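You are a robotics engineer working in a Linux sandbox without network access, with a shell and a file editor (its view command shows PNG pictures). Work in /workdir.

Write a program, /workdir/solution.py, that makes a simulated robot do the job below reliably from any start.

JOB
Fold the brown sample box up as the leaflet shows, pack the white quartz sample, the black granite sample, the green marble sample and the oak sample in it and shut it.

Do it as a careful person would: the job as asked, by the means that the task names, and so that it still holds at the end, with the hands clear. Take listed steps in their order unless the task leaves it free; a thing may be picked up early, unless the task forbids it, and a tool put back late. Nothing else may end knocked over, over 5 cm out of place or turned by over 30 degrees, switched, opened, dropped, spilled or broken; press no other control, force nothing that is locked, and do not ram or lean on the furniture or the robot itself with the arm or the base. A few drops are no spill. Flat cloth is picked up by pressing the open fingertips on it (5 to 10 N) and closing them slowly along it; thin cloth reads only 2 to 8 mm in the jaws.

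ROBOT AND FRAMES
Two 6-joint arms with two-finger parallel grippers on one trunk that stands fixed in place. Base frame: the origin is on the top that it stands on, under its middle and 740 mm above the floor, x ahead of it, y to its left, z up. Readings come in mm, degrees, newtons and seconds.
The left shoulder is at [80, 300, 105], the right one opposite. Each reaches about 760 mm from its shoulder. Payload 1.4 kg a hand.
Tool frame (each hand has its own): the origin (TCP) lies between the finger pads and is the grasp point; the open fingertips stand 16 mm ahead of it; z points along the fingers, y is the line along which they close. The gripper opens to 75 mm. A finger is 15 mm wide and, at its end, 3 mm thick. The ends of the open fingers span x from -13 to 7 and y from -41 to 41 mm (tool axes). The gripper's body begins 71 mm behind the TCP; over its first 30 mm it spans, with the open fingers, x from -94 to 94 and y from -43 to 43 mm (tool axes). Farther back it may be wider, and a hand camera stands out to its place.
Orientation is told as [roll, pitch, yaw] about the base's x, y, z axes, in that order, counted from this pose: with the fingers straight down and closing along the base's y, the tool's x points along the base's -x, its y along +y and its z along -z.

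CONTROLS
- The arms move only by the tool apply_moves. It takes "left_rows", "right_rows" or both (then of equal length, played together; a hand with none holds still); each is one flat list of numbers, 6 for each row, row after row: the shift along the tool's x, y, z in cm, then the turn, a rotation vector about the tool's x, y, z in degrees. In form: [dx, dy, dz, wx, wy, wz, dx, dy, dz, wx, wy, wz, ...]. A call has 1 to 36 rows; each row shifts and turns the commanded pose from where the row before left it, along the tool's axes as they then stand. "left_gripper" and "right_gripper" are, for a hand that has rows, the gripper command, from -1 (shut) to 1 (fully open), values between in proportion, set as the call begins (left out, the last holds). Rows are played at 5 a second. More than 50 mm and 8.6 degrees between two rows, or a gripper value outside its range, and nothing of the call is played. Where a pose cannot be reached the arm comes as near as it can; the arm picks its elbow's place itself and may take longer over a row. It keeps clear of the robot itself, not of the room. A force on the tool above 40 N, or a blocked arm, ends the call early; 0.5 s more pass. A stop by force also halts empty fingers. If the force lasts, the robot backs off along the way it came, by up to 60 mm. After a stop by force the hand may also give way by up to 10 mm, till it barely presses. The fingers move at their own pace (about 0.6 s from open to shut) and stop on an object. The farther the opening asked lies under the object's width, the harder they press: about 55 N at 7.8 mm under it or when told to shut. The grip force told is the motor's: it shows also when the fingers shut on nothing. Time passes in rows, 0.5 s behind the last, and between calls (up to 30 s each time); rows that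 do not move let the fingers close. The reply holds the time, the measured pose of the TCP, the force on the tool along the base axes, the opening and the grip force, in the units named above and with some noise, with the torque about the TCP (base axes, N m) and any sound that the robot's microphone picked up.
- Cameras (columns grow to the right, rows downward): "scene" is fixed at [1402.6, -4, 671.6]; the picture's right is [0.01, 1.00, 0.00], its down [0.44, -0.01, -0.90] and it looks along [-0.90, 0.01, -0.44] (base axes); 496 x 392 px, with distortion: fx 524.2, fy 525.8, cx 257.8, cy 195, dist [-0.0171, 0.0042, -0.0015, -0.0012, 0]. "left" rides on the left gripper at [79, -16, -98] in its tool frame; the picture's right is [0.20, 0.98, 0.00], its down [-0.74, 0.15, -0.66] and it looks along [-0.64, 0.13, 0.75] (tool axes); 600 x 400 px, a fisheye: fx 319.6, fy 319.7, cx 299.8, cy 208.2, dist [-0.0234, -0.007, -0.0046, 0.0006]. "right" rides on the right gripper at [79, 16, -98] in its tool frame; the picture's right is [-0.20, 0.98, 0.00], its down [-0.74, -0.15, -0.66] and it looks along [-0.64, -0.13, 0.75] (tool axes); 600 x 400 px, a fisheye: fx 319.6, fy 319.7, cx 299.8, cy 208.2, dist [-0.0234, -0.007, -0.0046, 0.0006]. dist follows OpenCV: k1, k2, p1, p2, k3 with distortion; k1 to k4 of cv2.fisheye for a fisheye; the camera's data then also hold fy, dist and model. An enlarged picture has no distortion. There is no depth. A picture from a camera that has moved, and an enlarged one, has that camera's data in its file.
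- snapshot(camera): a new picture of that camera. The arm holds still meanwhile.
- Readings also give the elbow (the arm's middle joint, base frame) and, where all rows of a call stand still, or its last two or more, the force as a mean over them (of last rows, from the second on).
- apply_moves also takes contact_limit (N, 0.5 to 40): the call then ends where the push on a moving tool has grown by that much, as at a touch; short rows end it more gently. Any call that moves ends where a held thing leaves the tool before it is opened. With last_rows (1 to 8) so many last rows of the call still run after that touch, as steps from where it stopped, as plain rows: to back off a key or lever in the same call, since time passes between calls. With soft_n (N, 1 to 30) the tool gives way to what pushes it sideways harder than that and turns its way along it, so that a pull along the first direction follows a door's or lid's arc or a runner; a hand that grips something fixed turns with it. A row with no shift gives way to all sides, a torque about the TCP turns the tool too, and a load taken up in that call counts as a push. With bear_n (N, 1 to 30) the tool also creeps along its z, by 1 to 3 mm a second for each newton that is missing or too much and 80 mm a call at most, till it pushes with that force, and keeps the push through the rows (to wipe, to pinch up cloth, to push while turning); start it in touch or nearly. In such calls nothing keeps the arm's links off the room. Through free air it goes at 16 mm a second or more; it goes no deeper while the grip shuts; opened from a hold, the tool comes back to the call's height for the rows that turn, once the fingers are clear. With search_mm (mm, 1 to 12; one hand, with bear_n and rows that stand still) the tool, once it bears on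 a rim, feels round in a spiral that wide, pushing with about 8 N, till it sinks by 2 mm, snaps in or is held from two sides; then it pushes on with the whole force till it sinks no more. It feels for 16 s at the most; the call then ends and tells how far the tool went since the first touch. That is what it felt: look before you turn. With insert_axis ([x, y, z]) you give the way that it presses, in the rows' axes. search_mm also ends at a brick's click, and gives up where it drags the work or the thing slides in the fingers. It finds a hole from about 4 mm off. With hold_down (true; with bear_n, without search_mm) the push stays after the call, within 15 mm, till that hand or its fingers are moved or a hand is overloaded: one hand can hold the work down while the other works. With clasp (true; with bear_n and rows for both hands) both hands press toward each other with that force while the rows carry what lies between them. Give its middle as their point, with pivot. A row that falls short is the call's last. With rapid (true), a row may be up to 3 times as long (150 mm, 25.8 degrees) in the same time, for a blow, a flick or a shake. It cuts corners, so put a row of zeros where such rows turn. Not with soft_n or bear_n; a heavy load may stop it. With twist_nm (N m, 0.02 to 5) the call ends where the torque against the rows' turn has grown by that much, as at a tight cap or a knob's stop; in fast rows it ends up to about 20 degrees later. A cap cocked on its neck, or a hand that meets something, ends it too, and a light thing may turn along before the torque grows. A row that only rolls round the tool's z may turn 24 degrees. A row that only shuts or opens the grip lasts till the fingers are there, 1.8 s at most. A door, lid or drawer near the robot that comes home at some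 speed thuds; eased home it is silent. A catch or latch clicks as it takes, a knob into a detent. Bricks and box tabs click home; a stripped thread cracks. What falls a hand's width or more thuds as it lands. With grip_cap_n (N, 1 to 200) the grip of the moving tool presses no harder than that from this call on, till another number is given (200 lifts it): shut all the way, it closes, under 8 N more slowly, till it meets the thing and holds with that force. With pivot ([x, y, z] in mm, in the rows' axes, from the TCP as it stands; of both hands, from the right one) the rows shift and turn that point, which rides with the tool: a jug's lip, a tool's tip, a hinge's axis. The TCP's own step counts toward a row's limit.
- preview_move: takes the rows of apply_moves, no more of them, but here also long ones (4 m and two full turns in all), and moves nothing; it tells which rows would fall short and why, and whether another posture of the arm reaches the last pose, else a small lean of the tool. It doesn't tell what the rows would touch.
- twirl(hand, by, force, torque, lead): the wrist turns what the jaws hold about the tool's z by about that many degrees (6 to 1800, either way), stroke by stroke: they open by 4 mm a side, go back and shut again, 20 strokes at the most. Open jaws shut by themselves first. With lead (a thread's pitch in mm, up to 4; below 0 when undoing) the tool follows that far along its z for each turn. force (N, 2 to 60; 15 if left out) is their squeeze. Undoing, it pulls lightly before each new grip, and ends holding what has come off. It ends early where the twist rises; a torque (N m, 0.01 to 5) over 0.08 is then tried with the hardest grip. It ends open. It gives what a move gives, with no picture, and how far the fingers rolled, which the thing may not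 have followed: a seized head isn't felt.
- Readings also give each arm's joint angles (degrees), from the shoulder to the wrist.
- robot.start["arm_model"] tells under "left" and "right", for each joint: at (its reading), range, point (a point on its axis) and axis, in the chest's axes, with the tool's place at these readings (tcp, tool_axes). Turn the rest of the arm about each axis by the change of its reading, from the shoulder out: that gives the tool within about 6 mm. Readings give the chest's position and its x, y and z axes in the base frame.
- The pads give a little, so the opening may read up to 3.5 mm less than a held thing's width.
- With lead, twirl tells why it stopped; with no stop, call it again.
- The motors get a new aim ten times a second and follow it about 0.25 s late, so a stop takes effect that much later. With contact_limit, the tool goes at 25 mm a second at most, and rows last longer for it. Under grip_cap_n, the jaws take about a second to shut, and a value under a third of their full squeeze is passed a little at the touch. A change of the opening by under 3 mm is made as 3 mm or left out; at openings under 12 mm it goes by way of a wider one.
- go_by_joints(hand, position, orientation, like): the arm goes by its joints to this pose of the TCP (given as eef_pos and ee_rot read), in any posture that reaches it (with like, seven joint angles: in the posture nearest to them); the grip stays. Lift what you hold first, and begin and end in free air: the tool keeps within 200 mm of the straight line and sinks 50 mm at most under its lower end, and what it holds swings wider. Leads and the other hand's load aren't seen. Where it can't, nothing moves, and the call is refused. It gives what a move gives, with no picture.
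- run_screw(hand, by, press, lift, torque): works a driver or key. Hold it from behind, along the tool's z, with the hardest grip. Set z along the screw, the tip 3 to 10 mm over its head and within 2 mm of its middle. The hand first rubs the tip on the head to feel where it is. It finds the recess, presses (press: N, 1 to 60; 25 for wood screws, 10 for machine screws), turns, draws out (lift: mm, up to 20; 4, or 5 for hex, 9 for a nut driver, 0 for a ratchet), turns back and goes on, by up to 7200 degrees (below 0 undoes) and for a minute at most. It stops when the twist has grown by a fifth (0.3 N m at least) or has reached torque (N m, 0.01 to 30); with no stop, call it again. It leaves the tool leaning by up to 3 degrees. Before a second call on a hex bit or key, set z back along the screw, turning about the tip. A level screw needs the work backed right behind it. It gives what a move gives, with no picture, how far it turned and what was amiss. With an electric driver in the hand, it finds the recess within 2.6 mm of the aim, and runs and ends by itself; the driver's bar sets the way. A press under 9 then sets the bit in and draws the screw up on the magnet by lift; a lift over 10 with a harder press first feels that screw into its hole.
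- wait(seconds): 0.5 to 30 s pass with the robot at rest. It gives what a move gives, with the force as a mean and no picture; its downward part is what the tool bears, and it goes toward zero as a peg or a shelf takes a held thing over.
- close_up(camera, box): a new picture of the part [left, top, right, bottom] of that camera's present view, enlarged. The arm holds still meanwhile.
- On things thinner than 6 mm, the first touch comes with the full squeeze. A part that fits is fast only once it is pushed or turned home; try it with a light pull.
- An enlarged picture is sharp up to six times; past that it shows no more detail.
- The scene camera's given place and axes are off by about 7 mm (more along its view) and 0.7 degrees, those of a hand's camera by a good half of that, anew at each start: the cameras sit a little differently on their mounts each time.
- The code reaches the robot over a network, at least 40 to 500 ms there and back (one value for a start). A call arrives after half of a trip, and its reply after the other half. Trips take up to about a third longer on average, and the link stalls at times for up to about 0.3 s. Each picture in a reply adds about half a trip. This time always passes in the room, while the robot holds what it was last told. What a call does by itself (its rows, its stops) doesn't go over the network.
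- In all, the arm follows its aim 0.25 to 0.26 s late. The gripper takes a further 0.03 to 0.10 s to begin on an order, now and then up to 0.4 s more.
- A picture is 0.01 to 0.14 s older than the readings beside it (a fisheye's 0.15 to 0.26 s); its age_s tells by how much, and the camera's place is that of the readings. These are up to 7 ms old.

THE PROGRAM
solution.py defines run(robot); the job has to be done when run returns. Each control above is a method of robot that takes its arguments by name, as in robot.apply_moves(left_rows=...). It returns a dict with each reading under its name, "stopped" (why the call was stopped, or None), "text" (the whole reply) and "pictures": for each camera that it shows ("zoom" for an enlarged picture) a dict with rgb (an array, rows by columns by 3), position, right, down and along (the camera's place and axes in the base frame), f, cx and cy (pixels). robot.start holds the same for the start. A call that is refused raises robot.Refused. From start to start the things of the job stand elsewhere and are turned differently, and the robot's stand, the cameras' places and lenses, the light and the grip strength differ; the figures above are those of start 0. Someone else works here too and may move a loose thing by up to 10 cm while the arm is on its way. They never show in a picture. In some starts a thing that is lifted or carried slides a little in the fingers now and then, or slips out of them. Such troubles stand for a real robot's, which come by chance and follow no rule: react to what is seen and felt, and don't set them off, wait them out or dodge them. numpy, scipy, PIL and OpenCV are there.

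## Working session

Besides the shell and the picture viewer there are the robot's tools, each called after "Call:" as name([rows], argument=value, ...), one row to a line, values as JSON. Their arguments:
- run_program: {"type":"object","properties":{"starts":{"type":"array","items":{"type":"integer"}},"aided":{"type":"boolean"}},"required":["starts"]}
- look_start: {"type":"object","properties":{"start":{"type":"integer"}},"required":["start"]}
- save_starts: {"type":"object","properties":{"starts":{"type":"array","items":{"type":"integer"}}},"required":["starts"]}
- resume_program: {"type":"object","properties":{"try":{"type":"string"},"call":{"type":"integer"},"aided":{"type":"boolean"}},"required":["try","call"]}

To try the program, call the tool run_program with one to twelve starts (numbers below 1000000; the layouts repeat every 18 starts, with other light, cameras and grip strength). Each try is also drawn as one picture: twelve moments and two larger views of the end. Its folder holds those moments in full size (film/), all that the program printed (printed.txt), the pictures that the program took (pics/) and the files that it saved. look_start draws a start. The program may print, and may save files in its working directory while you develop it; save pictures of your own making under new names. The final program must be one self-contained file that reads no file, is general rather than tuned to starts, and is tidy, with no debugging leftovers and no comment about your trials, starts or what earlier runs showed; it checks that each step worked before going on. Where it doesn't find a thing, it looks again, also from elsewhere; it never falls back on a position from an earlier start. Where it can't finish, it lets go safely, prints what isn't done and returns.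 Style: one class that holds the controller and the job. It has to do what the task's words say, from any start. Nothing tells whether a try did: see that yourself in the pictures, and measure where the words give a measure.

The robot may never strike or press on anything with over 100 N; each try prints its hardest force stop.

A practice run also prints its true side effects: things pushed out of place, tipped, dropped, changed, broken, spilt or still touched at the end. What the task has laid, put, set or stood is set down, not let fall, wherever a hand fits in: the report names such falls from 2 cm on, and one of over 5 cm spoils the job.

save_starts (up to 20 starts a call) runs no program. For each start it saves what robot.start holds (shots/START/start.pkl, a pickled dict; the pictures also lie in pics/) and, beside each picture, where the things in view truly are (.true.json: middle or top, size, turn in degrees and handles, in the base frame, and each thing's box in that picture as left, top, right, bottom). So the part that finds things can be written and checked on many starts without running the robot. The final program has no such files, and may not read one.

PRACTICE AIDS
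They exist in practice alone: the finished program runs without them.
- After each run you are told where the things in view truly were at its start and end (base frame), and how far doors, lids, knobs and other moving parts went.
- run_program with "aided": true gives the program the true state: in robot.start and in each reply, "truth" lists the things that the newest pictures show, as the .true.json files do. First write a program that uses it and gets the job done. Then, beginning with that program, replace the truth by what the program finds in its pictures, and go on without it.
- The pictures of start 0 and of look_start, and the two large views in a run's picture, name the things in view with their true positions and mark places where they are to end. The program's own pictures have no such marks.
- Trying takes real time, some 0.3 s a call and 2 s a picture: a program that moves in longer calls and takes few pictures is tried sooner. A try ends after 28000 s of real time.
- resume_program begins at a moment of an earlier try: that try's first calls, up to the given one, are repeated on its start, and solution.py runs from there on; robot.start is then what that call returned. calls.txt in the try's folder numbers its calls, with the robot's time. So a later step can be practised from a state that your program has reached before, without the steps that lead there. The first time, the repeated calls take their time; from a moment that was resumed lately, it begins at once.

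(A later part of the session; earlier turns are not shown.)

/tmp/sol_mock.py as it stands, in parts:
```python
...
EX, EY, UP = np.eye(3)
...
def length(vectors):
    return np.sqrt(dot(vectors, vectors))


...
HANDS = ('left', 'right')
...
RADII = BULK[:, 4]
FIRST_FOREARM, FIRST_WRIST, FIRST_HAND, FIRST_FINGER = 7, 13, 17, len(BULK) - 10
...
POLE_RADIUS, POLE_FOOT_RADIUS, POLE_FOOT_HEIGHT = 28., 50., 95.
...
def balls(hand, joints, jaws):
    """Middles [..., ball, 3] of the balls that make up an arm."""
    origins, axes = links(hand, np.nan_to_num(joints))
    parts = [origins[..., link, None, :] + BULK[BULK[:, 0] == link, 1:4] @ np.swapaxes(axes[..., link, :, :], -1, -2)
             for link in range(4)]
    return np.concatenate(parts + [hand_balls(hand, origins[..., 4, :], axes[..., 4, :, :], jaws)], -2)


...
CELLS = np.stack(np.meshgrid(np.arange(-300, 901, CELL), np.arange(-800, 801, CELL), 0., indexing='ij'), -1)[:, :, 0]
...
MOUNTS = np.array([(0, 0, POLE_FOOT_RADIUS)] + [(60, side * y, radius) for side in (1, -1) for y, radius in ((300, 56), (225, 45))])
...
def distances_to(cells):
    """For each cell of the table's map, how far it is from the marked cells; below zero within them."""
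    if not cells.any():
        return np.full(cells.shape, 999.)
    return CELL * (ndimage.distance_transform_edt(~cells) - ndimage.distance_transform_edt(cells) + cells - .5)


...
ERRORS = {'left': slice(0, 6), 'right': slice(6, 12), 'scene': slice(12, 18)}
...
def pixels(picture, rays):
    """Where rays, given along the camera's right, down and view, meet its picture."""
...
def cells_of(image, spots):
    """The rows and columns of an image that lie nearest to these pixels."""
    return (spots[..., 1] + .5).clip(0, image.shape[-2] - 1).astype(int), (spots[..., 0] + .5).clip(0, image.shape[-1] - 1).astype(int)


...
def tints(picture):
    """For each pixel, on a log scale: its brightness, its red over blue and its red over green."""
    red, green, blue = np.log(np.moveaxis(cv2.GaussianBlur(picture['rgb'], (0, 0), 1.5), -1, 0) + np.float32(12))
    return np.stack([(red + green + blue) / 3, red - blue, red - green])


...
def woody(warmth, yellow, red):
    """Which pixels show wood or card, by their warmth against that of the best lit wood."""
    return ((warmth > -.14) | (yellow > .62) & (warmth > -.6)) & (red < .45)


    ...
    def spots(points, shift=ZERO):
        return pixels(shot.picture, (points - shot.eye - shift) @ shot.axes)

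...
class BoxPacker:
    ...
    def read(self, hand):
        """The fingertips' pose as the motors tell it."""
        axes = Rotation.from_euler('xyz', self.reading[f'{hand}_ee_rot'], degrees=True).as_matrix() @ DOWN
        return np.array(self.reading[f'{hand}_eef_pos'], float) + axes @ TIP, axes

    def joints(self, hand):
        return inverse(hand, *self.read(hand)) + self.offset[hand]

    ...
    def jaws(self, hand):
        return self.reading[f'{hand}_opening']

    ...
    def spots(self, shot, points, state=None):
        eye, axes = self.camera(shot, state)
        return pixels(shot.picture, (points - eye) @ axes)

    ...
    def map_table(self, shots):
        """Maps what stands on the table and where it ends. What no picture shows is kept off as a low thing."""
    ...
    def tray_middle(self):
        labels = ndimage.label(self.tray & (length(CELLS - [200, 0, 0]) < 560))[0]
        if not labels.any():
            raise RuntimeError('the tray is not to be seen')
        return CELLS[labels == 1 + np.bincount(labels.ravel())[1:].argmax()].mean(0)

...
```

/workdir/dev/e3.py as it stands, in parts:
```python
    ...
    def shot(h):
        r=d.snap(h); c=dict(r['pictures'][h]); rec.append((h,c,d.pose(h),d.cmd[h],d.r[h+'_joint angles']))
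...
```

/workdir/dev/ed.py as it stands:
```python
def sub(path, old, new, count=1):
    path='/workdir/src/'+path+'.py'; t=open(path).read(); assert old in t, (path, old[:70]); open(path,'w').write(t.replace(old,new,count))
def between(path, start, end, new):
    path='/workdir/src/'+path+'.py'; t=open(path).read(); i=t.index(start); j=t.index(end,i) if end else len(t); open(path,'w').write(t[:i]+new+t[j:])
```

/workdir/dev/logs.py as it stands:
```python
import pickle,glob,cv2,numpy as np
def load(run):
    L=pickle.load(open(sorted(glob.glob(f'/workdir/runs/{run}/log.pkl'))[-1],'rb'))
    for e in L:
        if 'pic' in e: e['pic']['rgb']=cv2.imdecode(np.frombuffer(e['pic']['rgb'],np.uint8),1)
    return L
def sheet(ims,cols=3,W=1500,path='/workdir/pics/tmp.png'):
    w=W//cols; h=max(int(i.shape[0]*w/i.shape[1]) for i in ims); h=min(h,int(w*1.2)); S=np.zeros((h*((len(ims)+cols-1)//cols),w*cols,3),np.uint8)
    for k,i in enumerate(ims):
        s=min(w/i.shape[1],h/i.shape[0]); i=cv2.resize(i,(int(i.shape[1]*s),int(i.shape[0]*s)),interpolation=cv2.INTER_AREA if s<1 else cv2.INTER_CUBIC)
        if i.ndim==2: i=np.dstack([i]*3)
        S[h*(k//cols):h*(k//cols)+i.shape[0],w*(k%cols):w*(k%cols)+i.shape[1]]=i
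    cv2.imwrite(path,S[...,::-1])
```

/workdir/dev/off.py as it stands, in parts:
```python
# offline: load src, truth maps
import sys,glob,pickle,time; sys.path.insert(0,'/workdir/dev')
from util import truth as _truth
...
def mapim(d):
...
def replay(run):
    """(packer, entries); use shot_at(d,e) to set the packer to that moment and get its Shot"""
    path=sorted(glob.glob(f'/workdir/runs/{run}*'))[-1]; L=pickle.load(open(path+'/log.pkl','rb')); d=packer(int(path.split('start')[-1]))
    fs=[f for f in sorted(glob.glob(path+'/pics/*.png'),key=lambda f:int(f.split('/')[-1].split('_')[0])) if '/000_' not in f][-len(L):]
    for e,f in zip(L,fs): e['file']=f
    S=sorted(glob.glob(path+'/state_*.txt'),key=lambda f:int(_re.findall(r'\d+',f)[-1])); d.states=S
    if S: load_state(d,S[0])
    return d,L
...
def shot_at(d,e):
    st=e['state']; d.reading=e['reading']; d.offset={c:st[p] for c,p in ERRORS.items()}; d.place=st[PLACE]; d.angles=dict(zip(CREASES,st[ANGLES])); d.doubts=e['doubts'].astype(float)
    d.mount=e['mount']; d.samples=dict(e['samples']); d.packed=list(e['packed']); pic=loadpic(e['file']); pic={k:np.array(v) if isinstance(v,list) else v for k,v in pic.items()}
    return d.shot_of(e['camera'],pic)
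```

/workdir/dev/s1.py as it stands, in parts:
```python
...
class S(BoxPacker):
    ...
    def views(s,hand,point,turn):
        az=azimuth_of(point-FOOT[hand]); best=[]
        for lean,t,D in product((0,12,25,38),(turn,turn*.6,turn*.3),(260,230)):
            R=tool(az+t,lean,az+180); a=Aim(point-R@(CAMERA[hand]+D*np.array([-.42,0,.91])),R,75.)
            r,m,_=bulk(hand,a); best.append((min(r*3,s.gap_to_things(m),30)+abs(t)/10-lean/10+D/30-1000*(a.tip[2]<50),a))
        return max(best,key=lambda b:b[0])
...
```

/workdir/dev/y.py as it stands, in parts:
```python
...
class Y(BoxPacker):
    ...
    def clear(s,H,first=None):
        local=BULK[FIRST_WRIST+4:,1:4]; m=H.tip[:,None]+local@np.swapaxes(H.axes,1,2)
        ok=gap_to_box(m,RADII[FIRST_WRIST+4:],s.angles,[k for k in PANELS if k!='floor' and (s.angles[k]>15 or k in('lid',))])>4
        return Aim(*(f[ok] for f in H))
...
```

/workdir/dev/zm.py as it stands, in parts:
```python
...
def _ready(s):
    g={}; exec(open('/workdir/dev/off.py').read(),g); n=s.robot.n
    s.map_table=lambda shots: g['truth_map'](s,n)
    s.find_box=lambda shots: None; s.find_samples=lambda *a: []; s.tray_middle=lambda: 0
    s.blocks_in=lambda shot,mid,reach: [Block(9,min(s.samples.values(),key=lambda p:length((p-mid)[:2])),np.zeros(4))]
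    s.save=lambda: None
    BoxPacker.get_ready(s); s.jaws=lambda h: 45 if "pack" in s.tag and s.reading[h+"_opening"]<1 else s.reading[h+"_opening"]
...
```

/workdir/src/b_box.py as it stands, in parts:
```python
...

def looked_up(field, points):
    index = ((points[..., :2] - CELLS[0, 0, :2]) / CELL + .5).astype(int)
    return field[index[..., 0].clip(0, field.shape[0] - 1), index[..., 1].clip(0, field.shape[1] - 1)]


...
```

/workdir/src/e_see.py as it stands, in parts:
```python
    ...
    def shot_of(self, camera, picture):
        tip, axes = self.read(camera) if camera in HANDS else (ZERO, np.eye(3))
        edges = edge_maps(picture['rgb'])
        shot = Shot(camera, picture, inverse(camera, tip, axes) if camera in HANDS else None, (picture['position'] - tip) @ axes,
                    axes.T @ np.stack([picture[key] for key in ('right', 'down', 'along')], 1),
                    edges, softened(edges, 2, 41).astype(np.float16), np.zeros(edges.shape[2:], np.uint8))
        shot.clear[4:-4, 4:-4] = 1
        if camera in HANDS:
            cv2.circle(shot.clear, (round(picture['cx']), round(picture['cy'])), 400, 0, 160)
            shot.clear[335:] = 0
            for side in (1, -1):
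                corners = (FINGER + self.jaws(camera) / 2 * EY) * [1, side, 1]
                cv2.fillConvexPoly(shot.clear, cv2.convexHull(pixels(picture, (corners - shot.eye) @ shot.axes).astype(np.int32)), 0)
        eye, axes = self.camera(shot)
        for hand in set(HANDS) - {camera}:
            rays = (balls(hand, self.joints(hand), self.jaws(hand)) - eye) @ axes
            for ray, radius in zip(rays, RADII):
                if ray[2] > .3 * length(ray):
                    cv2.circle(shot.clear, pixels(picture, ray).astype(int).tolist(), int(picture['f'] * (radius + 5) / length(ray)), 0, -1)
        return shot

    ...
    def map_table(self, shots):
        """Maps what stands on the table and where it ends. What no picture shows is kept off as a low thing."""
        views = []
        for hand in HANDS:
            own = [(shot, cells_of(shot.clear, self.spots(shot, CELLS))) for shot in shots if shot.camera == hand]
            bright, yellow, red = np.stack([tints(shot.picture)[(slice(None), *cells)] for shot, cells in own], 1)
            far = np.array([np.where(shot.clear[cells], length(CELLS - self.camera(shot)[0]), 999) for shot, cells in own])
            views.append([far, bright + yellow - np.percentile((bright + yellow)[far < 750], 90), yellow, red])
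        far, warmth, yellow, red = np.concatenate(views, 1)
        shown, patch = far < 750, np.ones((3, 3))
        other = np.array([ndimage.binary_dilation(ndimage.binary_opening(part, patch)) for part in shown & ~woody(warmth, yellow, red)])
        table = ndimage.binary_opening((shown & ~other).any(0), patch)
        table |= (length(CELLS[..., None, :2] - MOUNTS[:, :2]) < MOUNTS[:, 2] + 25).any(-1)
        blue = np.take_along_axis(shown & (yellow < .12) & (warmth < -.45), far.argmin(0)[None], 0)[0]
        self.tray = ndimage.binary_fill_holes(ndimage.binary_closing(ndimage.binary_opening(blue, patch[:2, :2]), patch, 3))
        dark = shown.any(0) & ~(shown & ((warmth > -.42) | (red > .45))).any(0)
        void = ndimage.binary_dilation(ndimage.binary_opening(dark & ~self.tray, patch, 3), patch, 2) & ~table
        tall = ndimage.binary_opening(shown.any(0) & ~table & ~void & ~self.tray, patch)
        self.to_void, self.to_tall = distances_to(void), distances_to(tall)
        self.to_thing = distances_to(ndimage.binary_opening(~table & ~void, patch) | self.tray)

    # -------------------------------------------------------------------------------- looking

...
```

View /workdir/pics/tmp.png

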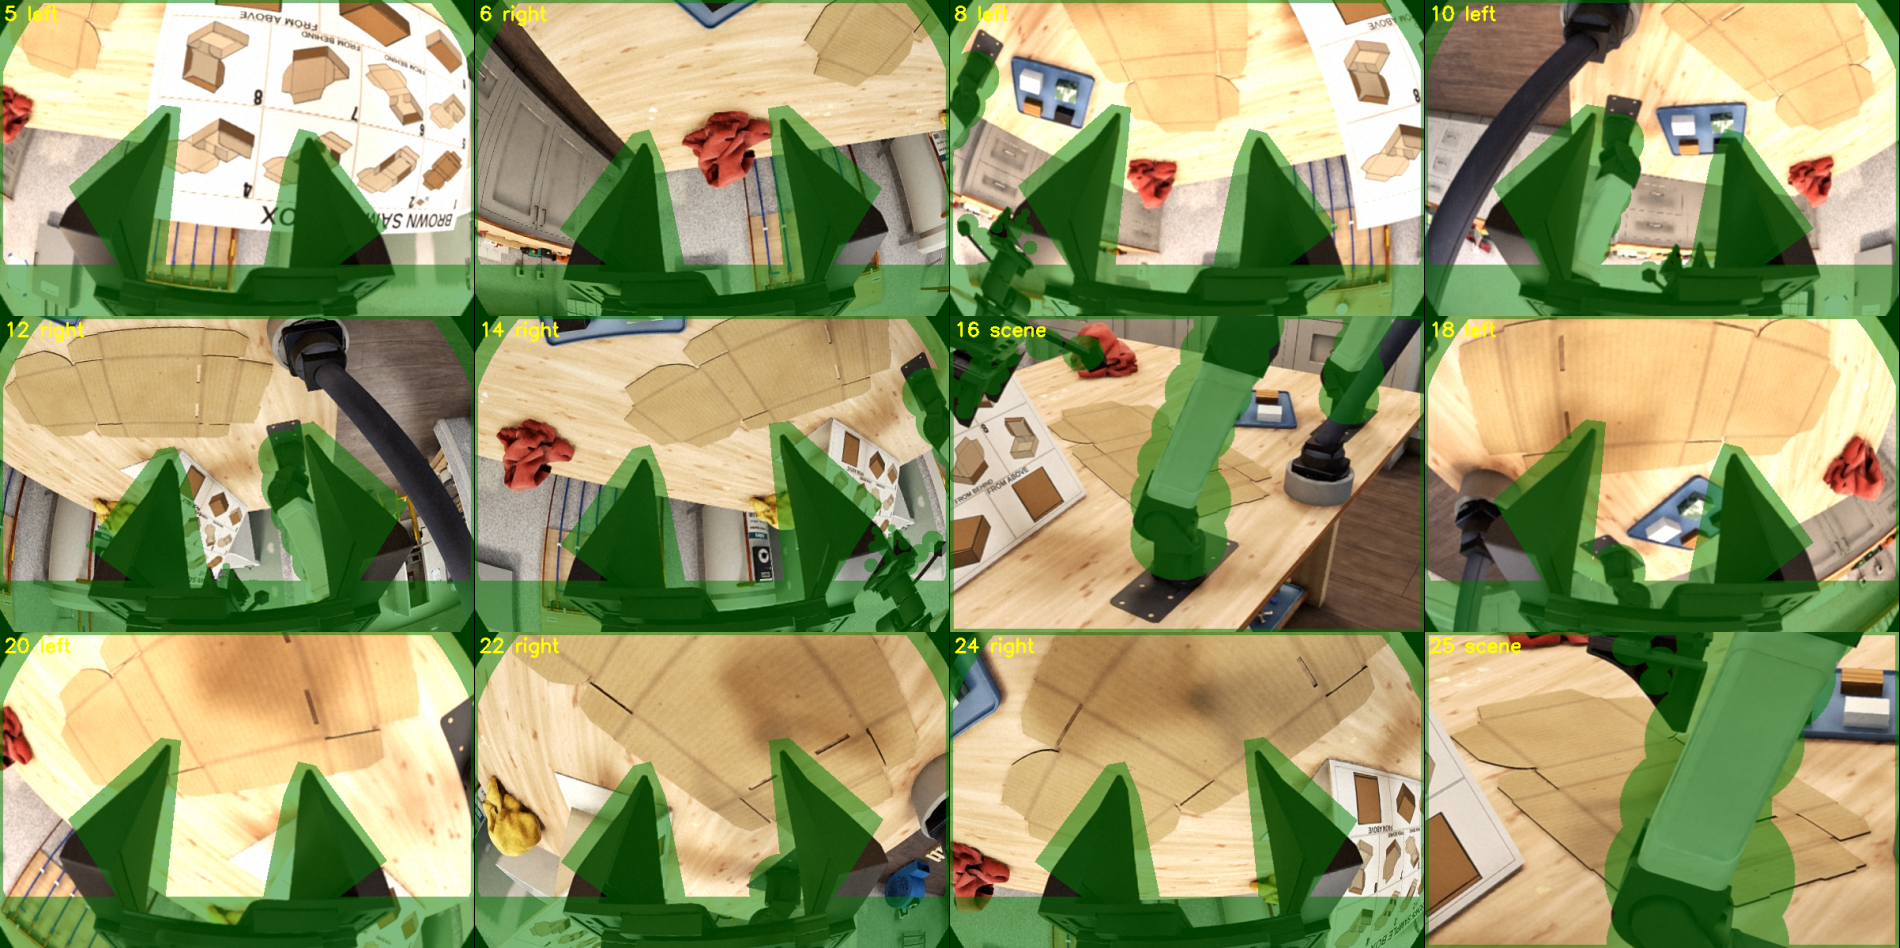

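```bash
cd /workdir; cat > /tmp/p1.py <<'E'
import sys; sys.path.insert(0,'/workdir/dev')
from ed import *
sub('e_see',"""        for hand in set(HANDS) - {camera}:
            rays = (balls(hand, self.joints(hand), self.jaws(hand)) - eye) @ axes
            for ray, radius in zip(rays, RADII):
                if ray[2] > .3 * length(ray):
                    cv2.circle(shot.clear, pixels(picture, ray).astype(int).tolist(), int(picture['f'] * (radius + 5) / length(ray)), 0, -1)
""","""        parts = [(height * UP, POLE_FOOT_RADIUS if height < POLE_FOOT_HEIGHT else POLE_RADIUS + height / 30) for height in range(10, 700, 20)]
        for hand in HANDS:
            parts += list(zip(balls(hand, self.joints(hand), self.jaws(hand)), RADII))[:FIRST_FOREARM if hand == camera else None]
        for middle, radius in parts:
            ray = (middle - eye) @ axes
            if ray[2] > .3 * length(ray):
                cv2.circle(shot.clear, pixels(picture, ray).astype(int).tolist(), int(picture['f'] * (radius + 5) / length(ray)), 0, -1)
""")
between('e_see',"        shown, patch = far < 750","    # -------------------------------------------------------------------------------- looking","""        shown, patch = far < 750, np.ones((3, 3))
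        other = np.array([ndimage.binary_dilation(ndimage.binary_opening(part, patch)) for part in shown & ~woody(warmth, yellow, red)])
        table = ndimage.binary_opening((shown & ~other & (yellow > .05)).any(0), patch)
        table |= (length(CELLS[..., None, :2] - MOUNTS[:, :2]) < MOUNTS[:, 2] + 25).any(-1)
        blue = np.take_along_axis(shown & (yellow < .12) & (warmth < -.45), far.argmin(0)[None], 0)[0]
        self.tray = largest_patch(ndimage.binary_opening(blue & ndimage.binary_fill_holes(table), patch[:2, :2]))
        dark = shown.any(0) & ~(shown & ((warmth > -.42) | (red > .45))).any(0)
        void = ndimage.binary_dilation(ndimage.binary_opening(dark & ~self.tray, patch, 3), patch, 2) & ~table
        tall = ndimage.binary_opening(shown.any(0) & ~table & ~void & (distances_to(self.tray) > 30), patch)
        self.to_void, self.to_tall = distances_to(void), distances_to(tall)
        self.to_thing = distances_to(ndimage.binary_opening(~table & ~void, patch) | self.tray)

""")
sub('b_box',"def looked_up(",'''def largest_patch(cells):
    """The largest group of marked cells, with its gaps and bays filled."""
    labels, patch = ndimage.label(ndimage.binary_closing(cells, np.ones((3, 3)), 2))[0], np.zeros(cells.shape, np.uint8)
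    if labels.any():
        corners = np.argwhere(labels.T == 1 + np.bincount(labels.ravel())[1:].argmax())
        cv2.fillConvexPoly(patch, cv2.convexHull(corners.astype(np.int32)), 1)
    return patch > 0


def looked_up(''')
E
cat dev/ed.py; python3 /tmp/p1.py
cat > /tmp/t6.py <<'E'
exec(open('/workdir/dev/off.py').read())
import os
ims=[]
for r in sorted(glob.glob('/workdir/runs/'+sys.argv[1]+'*')):
    d,L=replay(r.split('/')[-1]); n=int(r.split('start')[-1]); d.TT=_truth(n%18)
    off,mount,place=d.offset,d.mount,d.place
    first=int(_re.findall(r'\d+',d.states[0])[-1]); L=[e for e in L if e['n']<=first and e['camera']!='scene']
    for stage in (0,1):
        S=[]
        for e in (L[:6] if stage==0 else L):
            if stage: e=dict(e,state=np.r_[(*off.values(),e['state'][18:])],mount=mount)
            S.append(shot_at(d,e))
        d.map_table(S); d.place=place
        im=np.ascontiguousarray(mapim(d)[60:440,60:600]); cv2.putText(im,f'{n} {stage}',(5,25),0,.9,(0,0,0),2); ims.append(im)
sheet(ims,4,1900)
E
OMP_NUM_THREADS=1 python3 /tmp/t6.py 080
```

```text
def sub(path, old, new, count=1):
    path='/workdir/src/'+path+'.py'; t=open(path).read(); assert old in t, (path, old[:70]); open(path,'w').write(t.replace(old,new,count))
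def between(path, start, end, new):
    path='/workdir/src/'+path+'.py'; t=open(path).read(); i=t.index(start); j=t.index(end,i) if end else len(t); open(path,'w').write(t[:i]+new+t[j:])
```

View /workdir/pics/tmp.png

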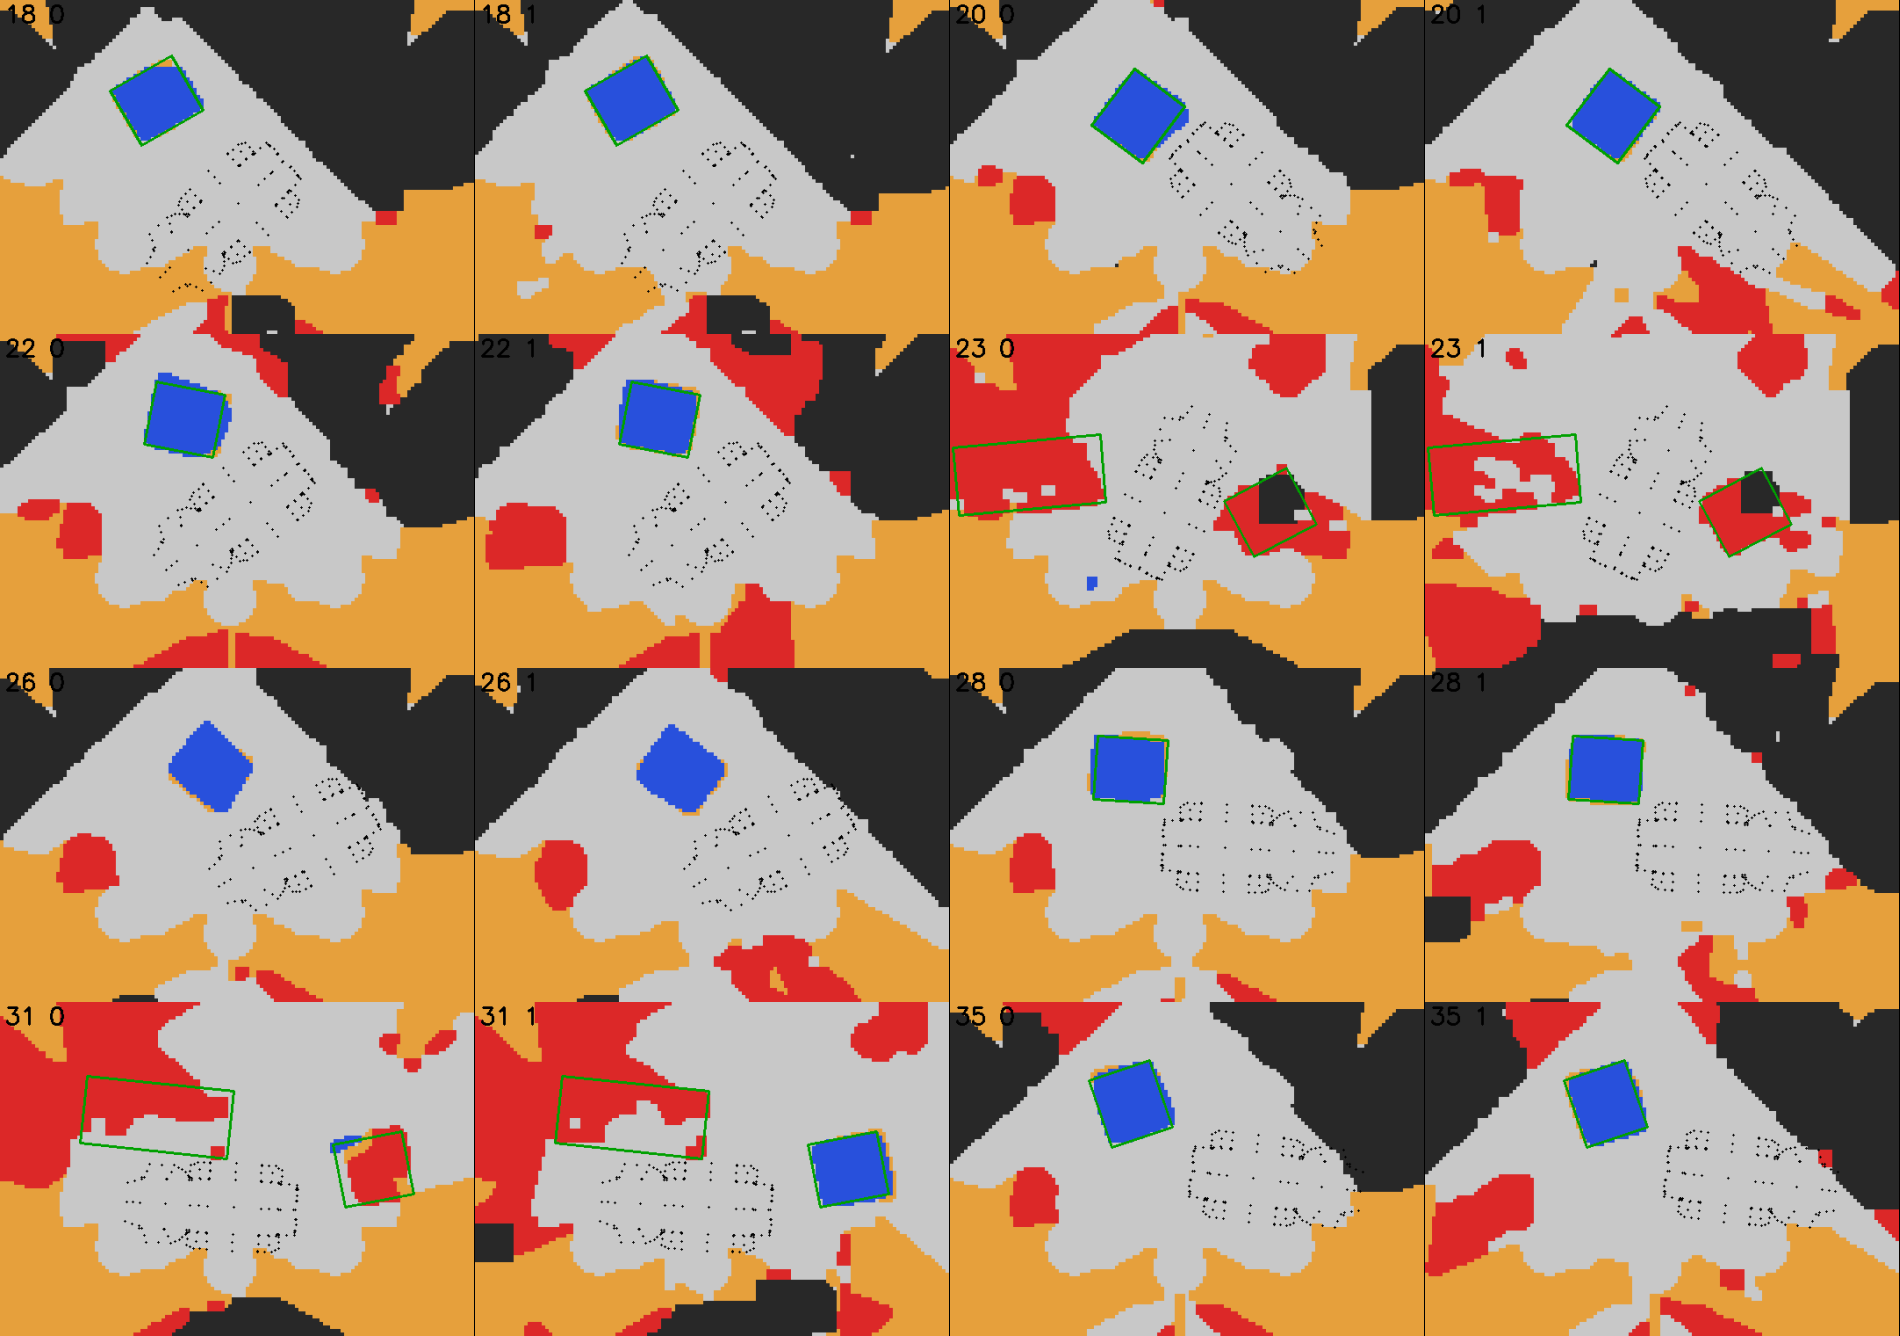

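```bash
cd /workdir; cat > /tmp/t5.py <<'E'
exec(open('/workdir/dev/off.py').read())
ims=[]
for run,ks in (('080_start31',(0,2,3,4,5,7)),('080_start23',(0,2,5,7,8,9))):
  d,L=replay(run)
  for e in [L[k] for k in ks]:
    s=shot_at(d,e); b,y,r=tints(s.picture); im=s.picture['rgb'].copy(); ok=s.clear>0
    ref=np.percentile((b+y)[ok],90); w=woody(b+y-ref,y,r)&(y>.05)
    im[~w]=im[~w]//2+np.array([0,0,120],np.uint8); im[~ok]=0
    for u in range(40,600,80):
        for v in range(30,330,60):
            if ok[v,u]: cv2.putText(im,f'{b[v,u]:.2f}',(u-20,v),0,.45,(0,0,0),1); cv2.putText(im,f'{y[v,u]:.2f}',(u-20,v+14),0,.45,(200,0,0),1)
    cv2.putText(im,f"{e['n']} {e['camera']} {ref:.2f}",(5,385),0,.8,(255,255,0),2); ims.append(im)
sheet(ims[:12],3,1800)
E
OMP_NUM_THREADS=1 python3 /tmp/t5.py
```

```text
(no output)
```

View /workdir/pics/tmp.png

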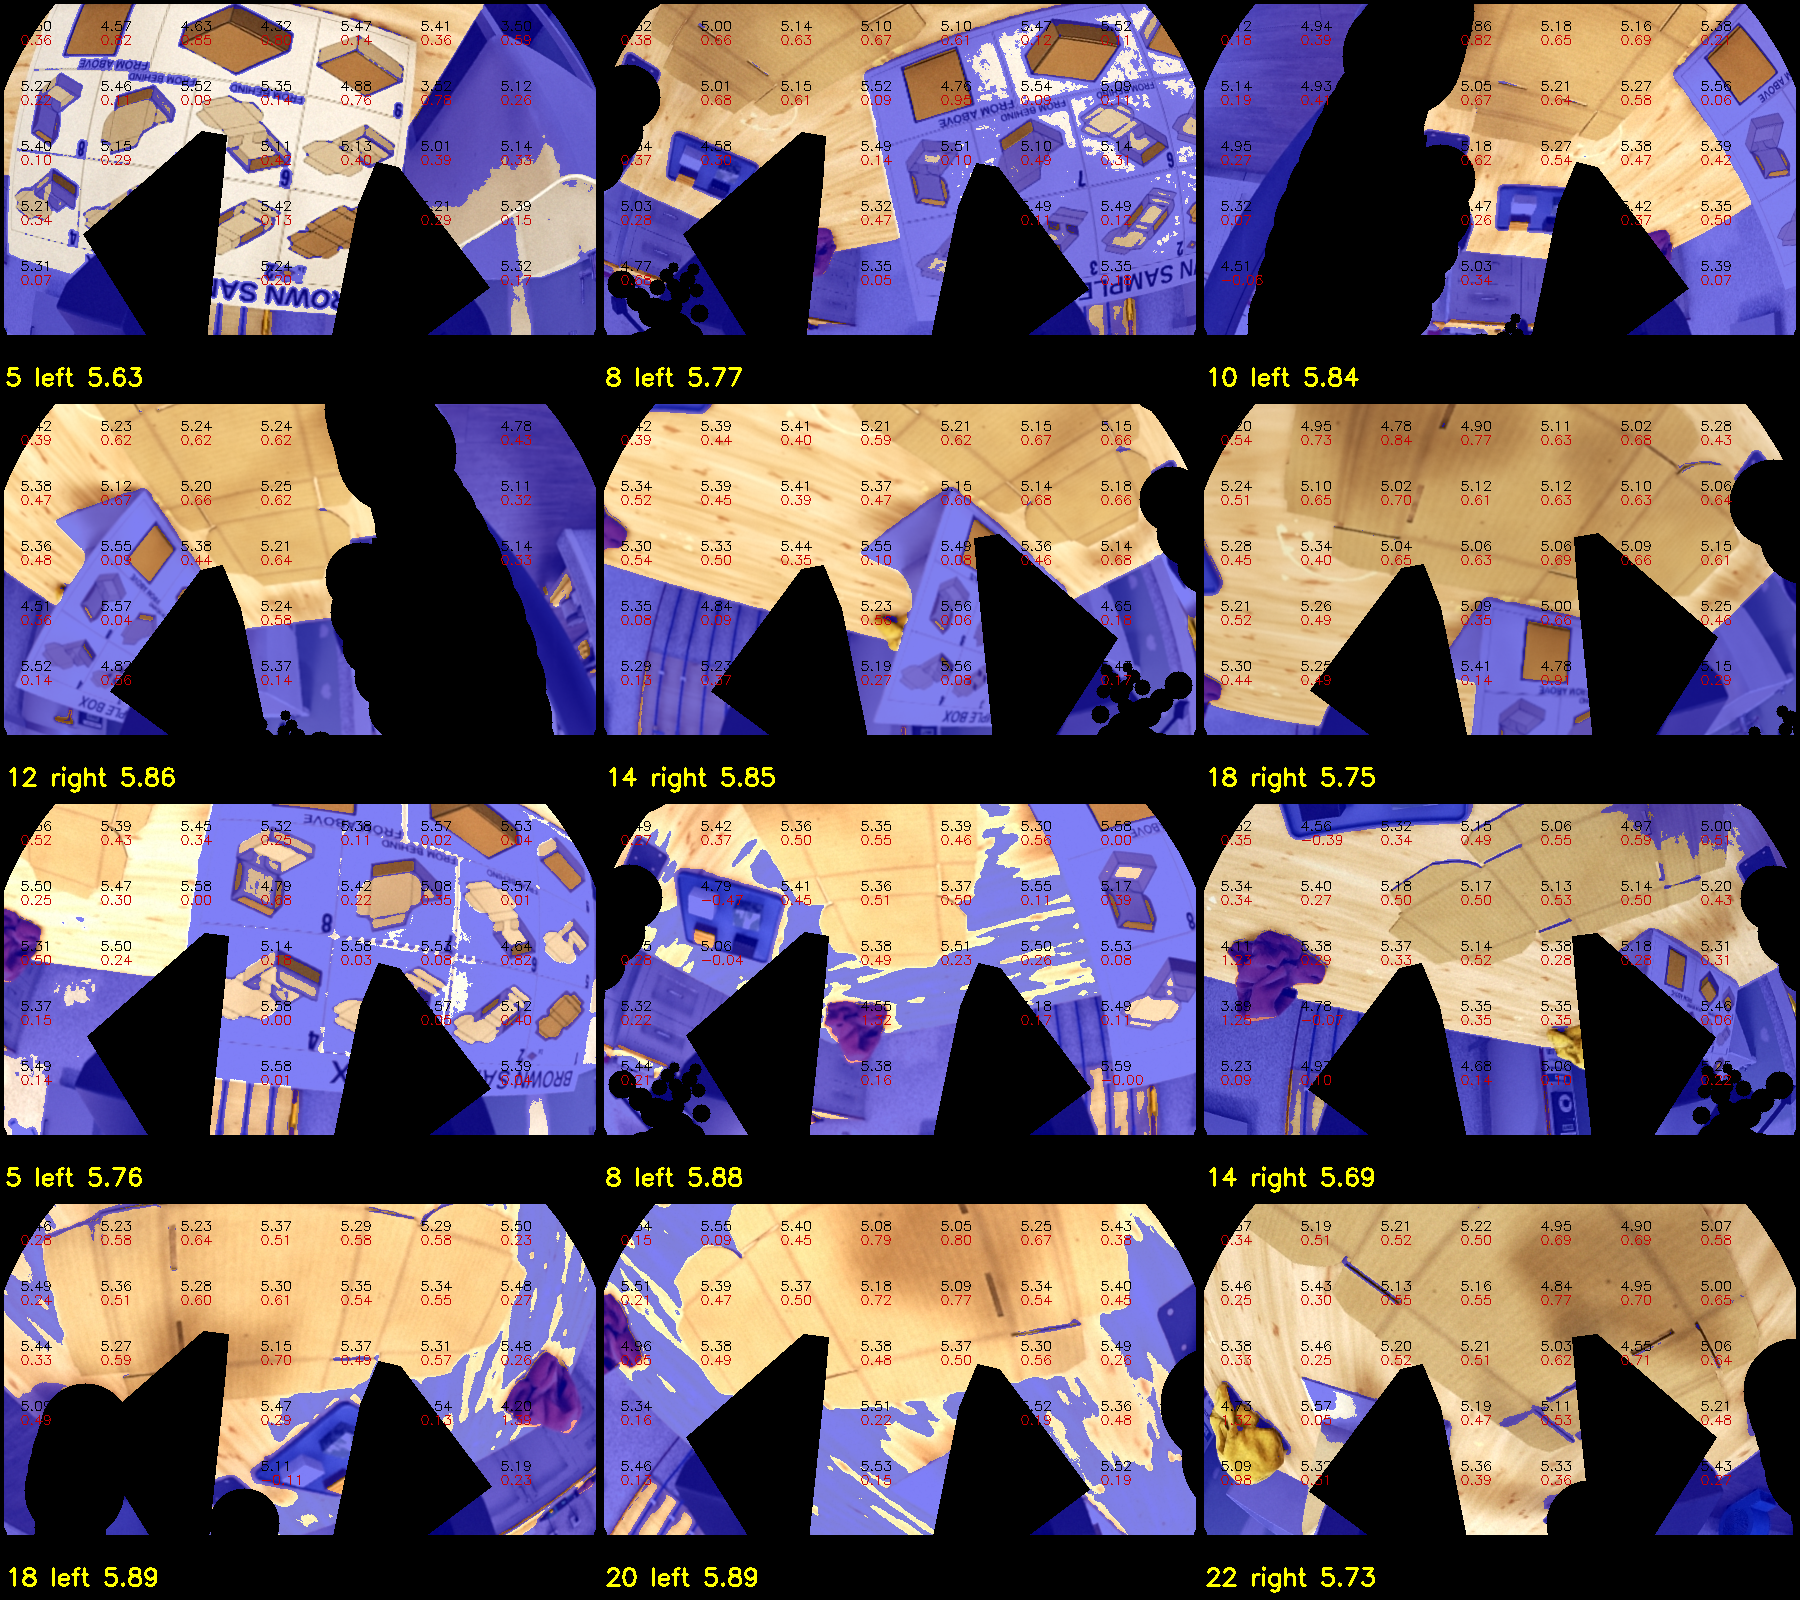

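```bash
cd /workdir; cat > /tmp/t7.py <<'E'
exec(open('/workdir/dev/off.py').read())
ims=[]
for run,ks in (('080_start20',(7,8,9,10,11)),('080_start22',(7,8,9,10))):
  d,L=replay(run)
  for e in [L[k] for k in ks]:
    s=shot_at(d,e); im=s.picture['rgb'].copy(); im[s.clear==0]=im[s.clear==0]//2+np.array([0,60,0],np.uint8)
    for p in [(x,y,0) for x in(-100,0,100) for y in(-200,-100,100,200)]:
        u,v=d.spots(s,np.array(p,float)); cv2.putText(im,f'{p[0]},{p[1]}',(int(u),int(v)),0,.45,(255,0,0),1)
    im=cv2.resize(im,(600,400)); cv2.putText(im,f"{e['n']} {e['camera']}",(5,25),0,.8,(255,255,0),2); ims.append(im)
sheet(ims[:9],3,1800)
E
OMP_NUM_THREADS=1 python3 /tmp/t7.py; tail -n 12 /tmp/mock_1[3567].txt | cut -c1-150
```

```text
==> /tmp/mock_13.txt <==
[86 197s] STEP fold the left front ear in 4 cpu 27
[86 197s] DO fold the left front ear in  right () room 27 hold 35,20,2 z-44,0,-90 up-0,-44
[101 239s] STEP fold the left back ear in 3 cpu 30
[101 239s] goal False -99 3s
Trying to fold the left back ear in: there is no room for it.
[108 251s] STEP fold the left back ear in 3 cpu 36
[108 251s] goal False -99 3s
Trying to fold the left back ear in: there is no room for it.
[115 260s] STEP fold the left back ear in 3 cpu 41
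[115 260s] END cpu 41
END [('fold the left back ear in', 2)] after fold the left front ear in
time 260

==> /tmp/mock_15.txt <==
[291 659s] goal 200,-180,0 23 4s
[291 659s] DO move the box 220,-140,-70 left (-90, -1, 20) room 33 
[303 684s] DO move the box 220,-160,-20 left (-90, -1, 35) room 19 
Trying to bend the left wing: no hand can move the box.
[322 713s] STEP bend the left wing 2 cpu 104
[322 713s] DO bend the right wing  left (0,) room 28 hold 0,-40,2 z21,-0,-98 up-21,-0
[340 757s] STEP bend the left wing 1 cpu 108
Trying to bend the left wing: no hand reaches the green marble sample.
[345 763s] STEP bend the left wing 1 cpu 110
[345 763s] END cpu 110
END [('bend the left wing', 2)] after bend the right wing
time 763

==> /tmp/mock_16.txt <==
[415 946s] DO pack the black granite sample  left (90, 12) room 40 
[430 976s] STEP pack the green marble sample 1 cpu 133
[430 976s] DO pack the green marble sample  left (90, 12) room 40 
[445 1005s] STEP pack the oak sample 1 cpu 137
[445 1005s] DO pack the oak sample  left (90, 12) room 40 
[460 1035s] STEP fold the lid up 1 cpu 141
[460 1035s] DO fold the lid up  right (180,) room 22 hold 0,-73,50 z0,44,-90 up0,-44
[475 1070s] STEP shut the lid 1 cpu 144
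[475 1070s] DO shut the lid  left (135, -90, 0) room 18 hold 0,-21,87 z-0,-42,-91 up0,42
[491 1105s] END cpu 148
END [] after shut the lid
time 1105

==> /tmp/mock_17.txt <==
```

View /workdir/pics/tmp.png

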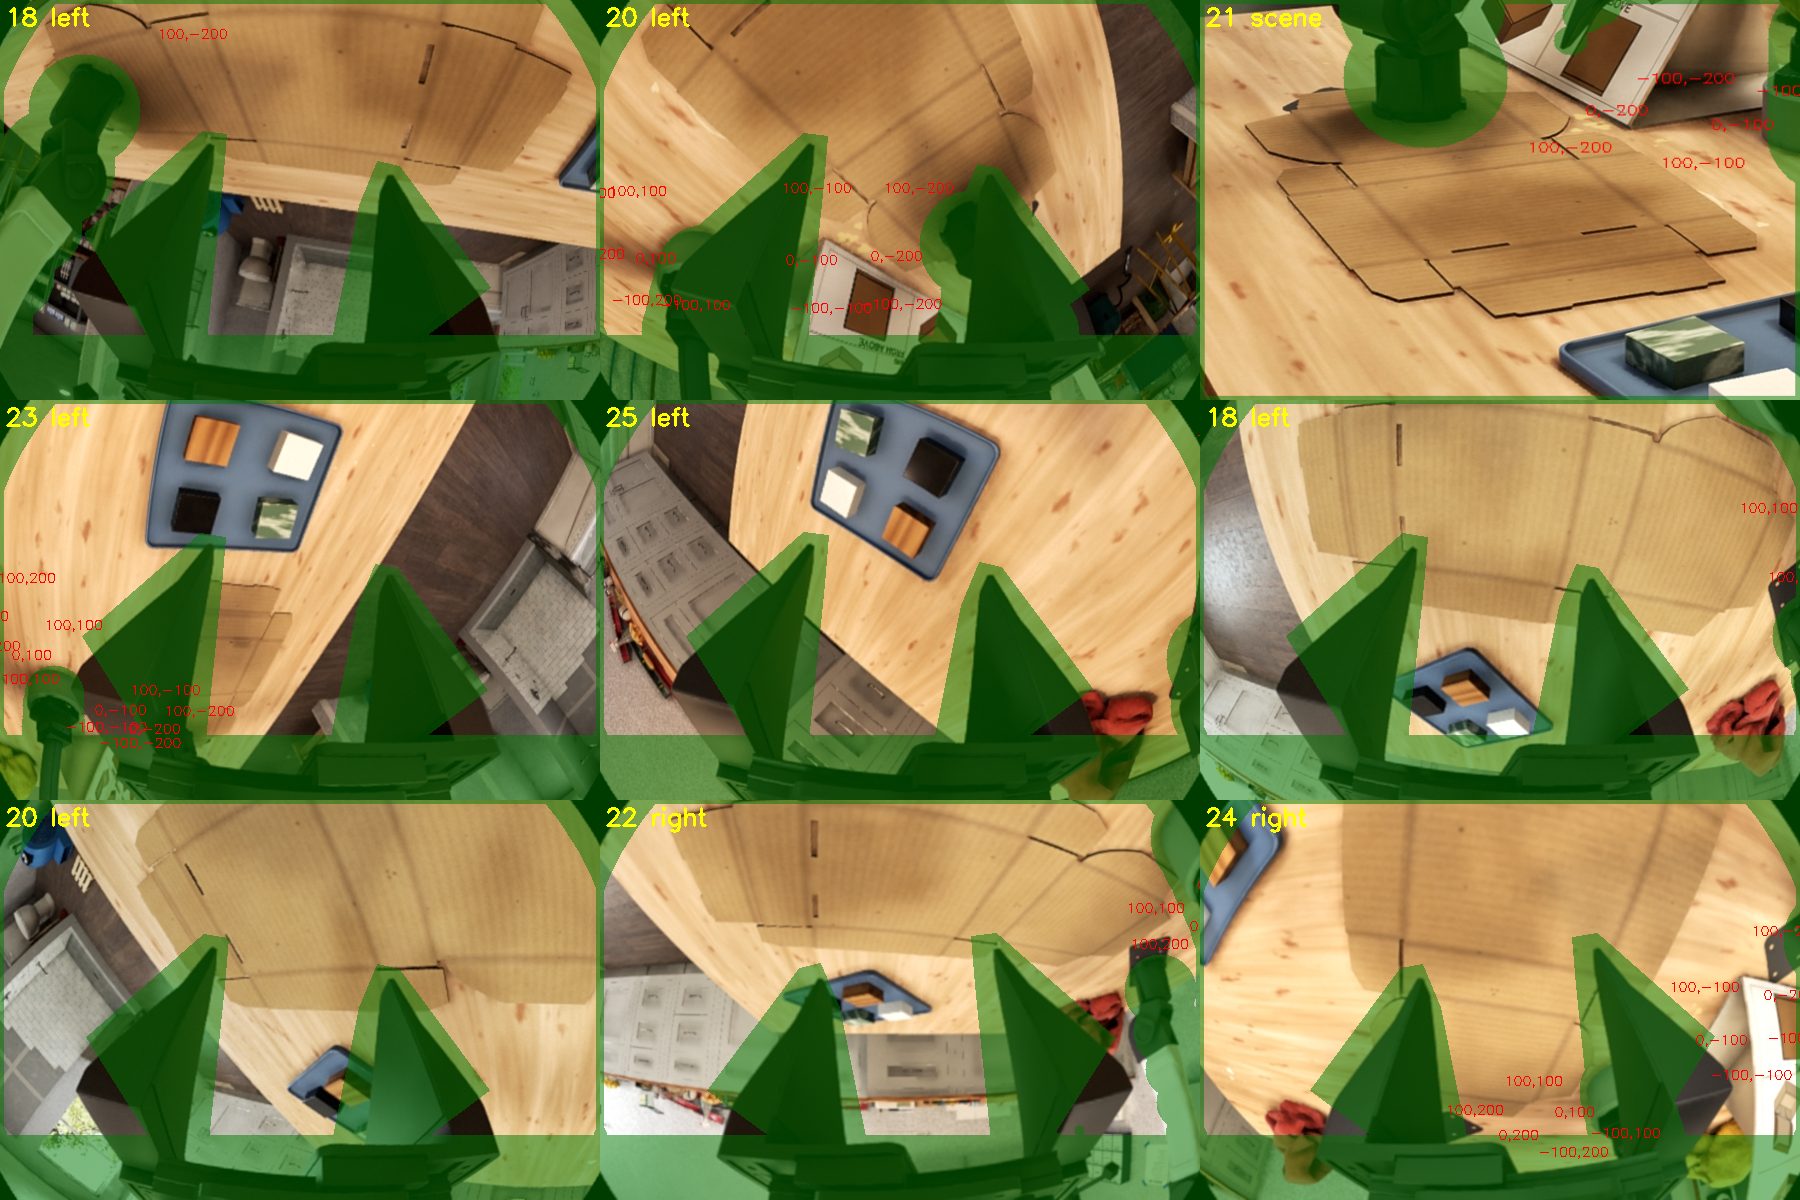

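```bash
cd /workdir; cat > /tmp/p1.py <<'E'
import sys; sys.path.insert(0,'/workdir/dev')
from ed import *
between('e_see',"        views = []\n        for hand in HANDS:","    # -------------------------------------------------------------------------------- looking","""        views = []
        for camera in ERRORS:
            own = [(shot, cells_of(shot.clear, self.spots(shot, CELLS))) for shot in shots if shot.camera == camera]
            bright, yellow, red = np.stack([tints(shot.picture)[(slice(None), *cells)] for shot, cells in own], 1)
            far = np.array([np.where(shot.clear[cells], length(CELLS - self.camera(shot)[0]) if camera in HANDS else 740, 999) for shot, cells in own])
            views.append([far, bright + yellow - np.percentile((bright + yellow)[far < 750], 90), yellow, red])
        far, warmth, yellow, red = np.concatenate(views, 1)
        shown, patch = far < 750, np.ones((3, 3))
        other = np.array([ndimage.binary_dilation(ndimage.binary_opening(part, patch)) for part in shown & ~woody(warmth, yellow, red)])
        table = ndimage.binary_opening((shown & ~other & (yellow > .16)).any(0), patch)
        table |= (length(CELLS[..., None, :2] - MOUNTS[:, :2]) < MOUNTS[:, 2] + 25).any(-1)
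        blue = np.take_along_axis(shown & (yellow < .12) & (warmth < -.45), far.argmin(0)[None], 0)[0]
        self.tray = largest_patch(ndimage.binary_opening(blue & largest_patch(table), patch[:2, :2]))
        beside_tray = distances_to(self.tray) < 30
        dark = shown.any(0) & ~(shown & ((warmth > -.42) | (red > .45))).any(0)
        void = ndimage.binary_dilation(ndimage.binary_opening(dark & ~beside_tray, patch, 3), patch, 2) & ~table & ~self.tray
        tall = ndimage.binary_closing(ndimage.binary_opening(shown.any(0) & ~table & ~void & ~beside_tray, patch), patch, 3)
        self.to_void, self.to_tall = distances_to(void), distances_to(tall)
        self.to_thing = distances_to(ndimage.binary_opening(~table & ~void, patch) | self.tray | tall)

""")
between('e_see',"    def tray_middle(self):","","""    def tray_middle(self):
        if not self.tray.any():
            raise RuntimeError('the tray is not to be seen')
        return CELLS[self.tray].mean(0)
""")
E
python3 /tmp/p1.py; sed -i "s/ and e\['camera'\]!='scene'\]/]/; s/L\[:6\]/L[:7]/" /tmp/t6.py; OMP_NUM_THREADS=1 python3 /tmp/t6.py 080
```

```text
(no output)
```

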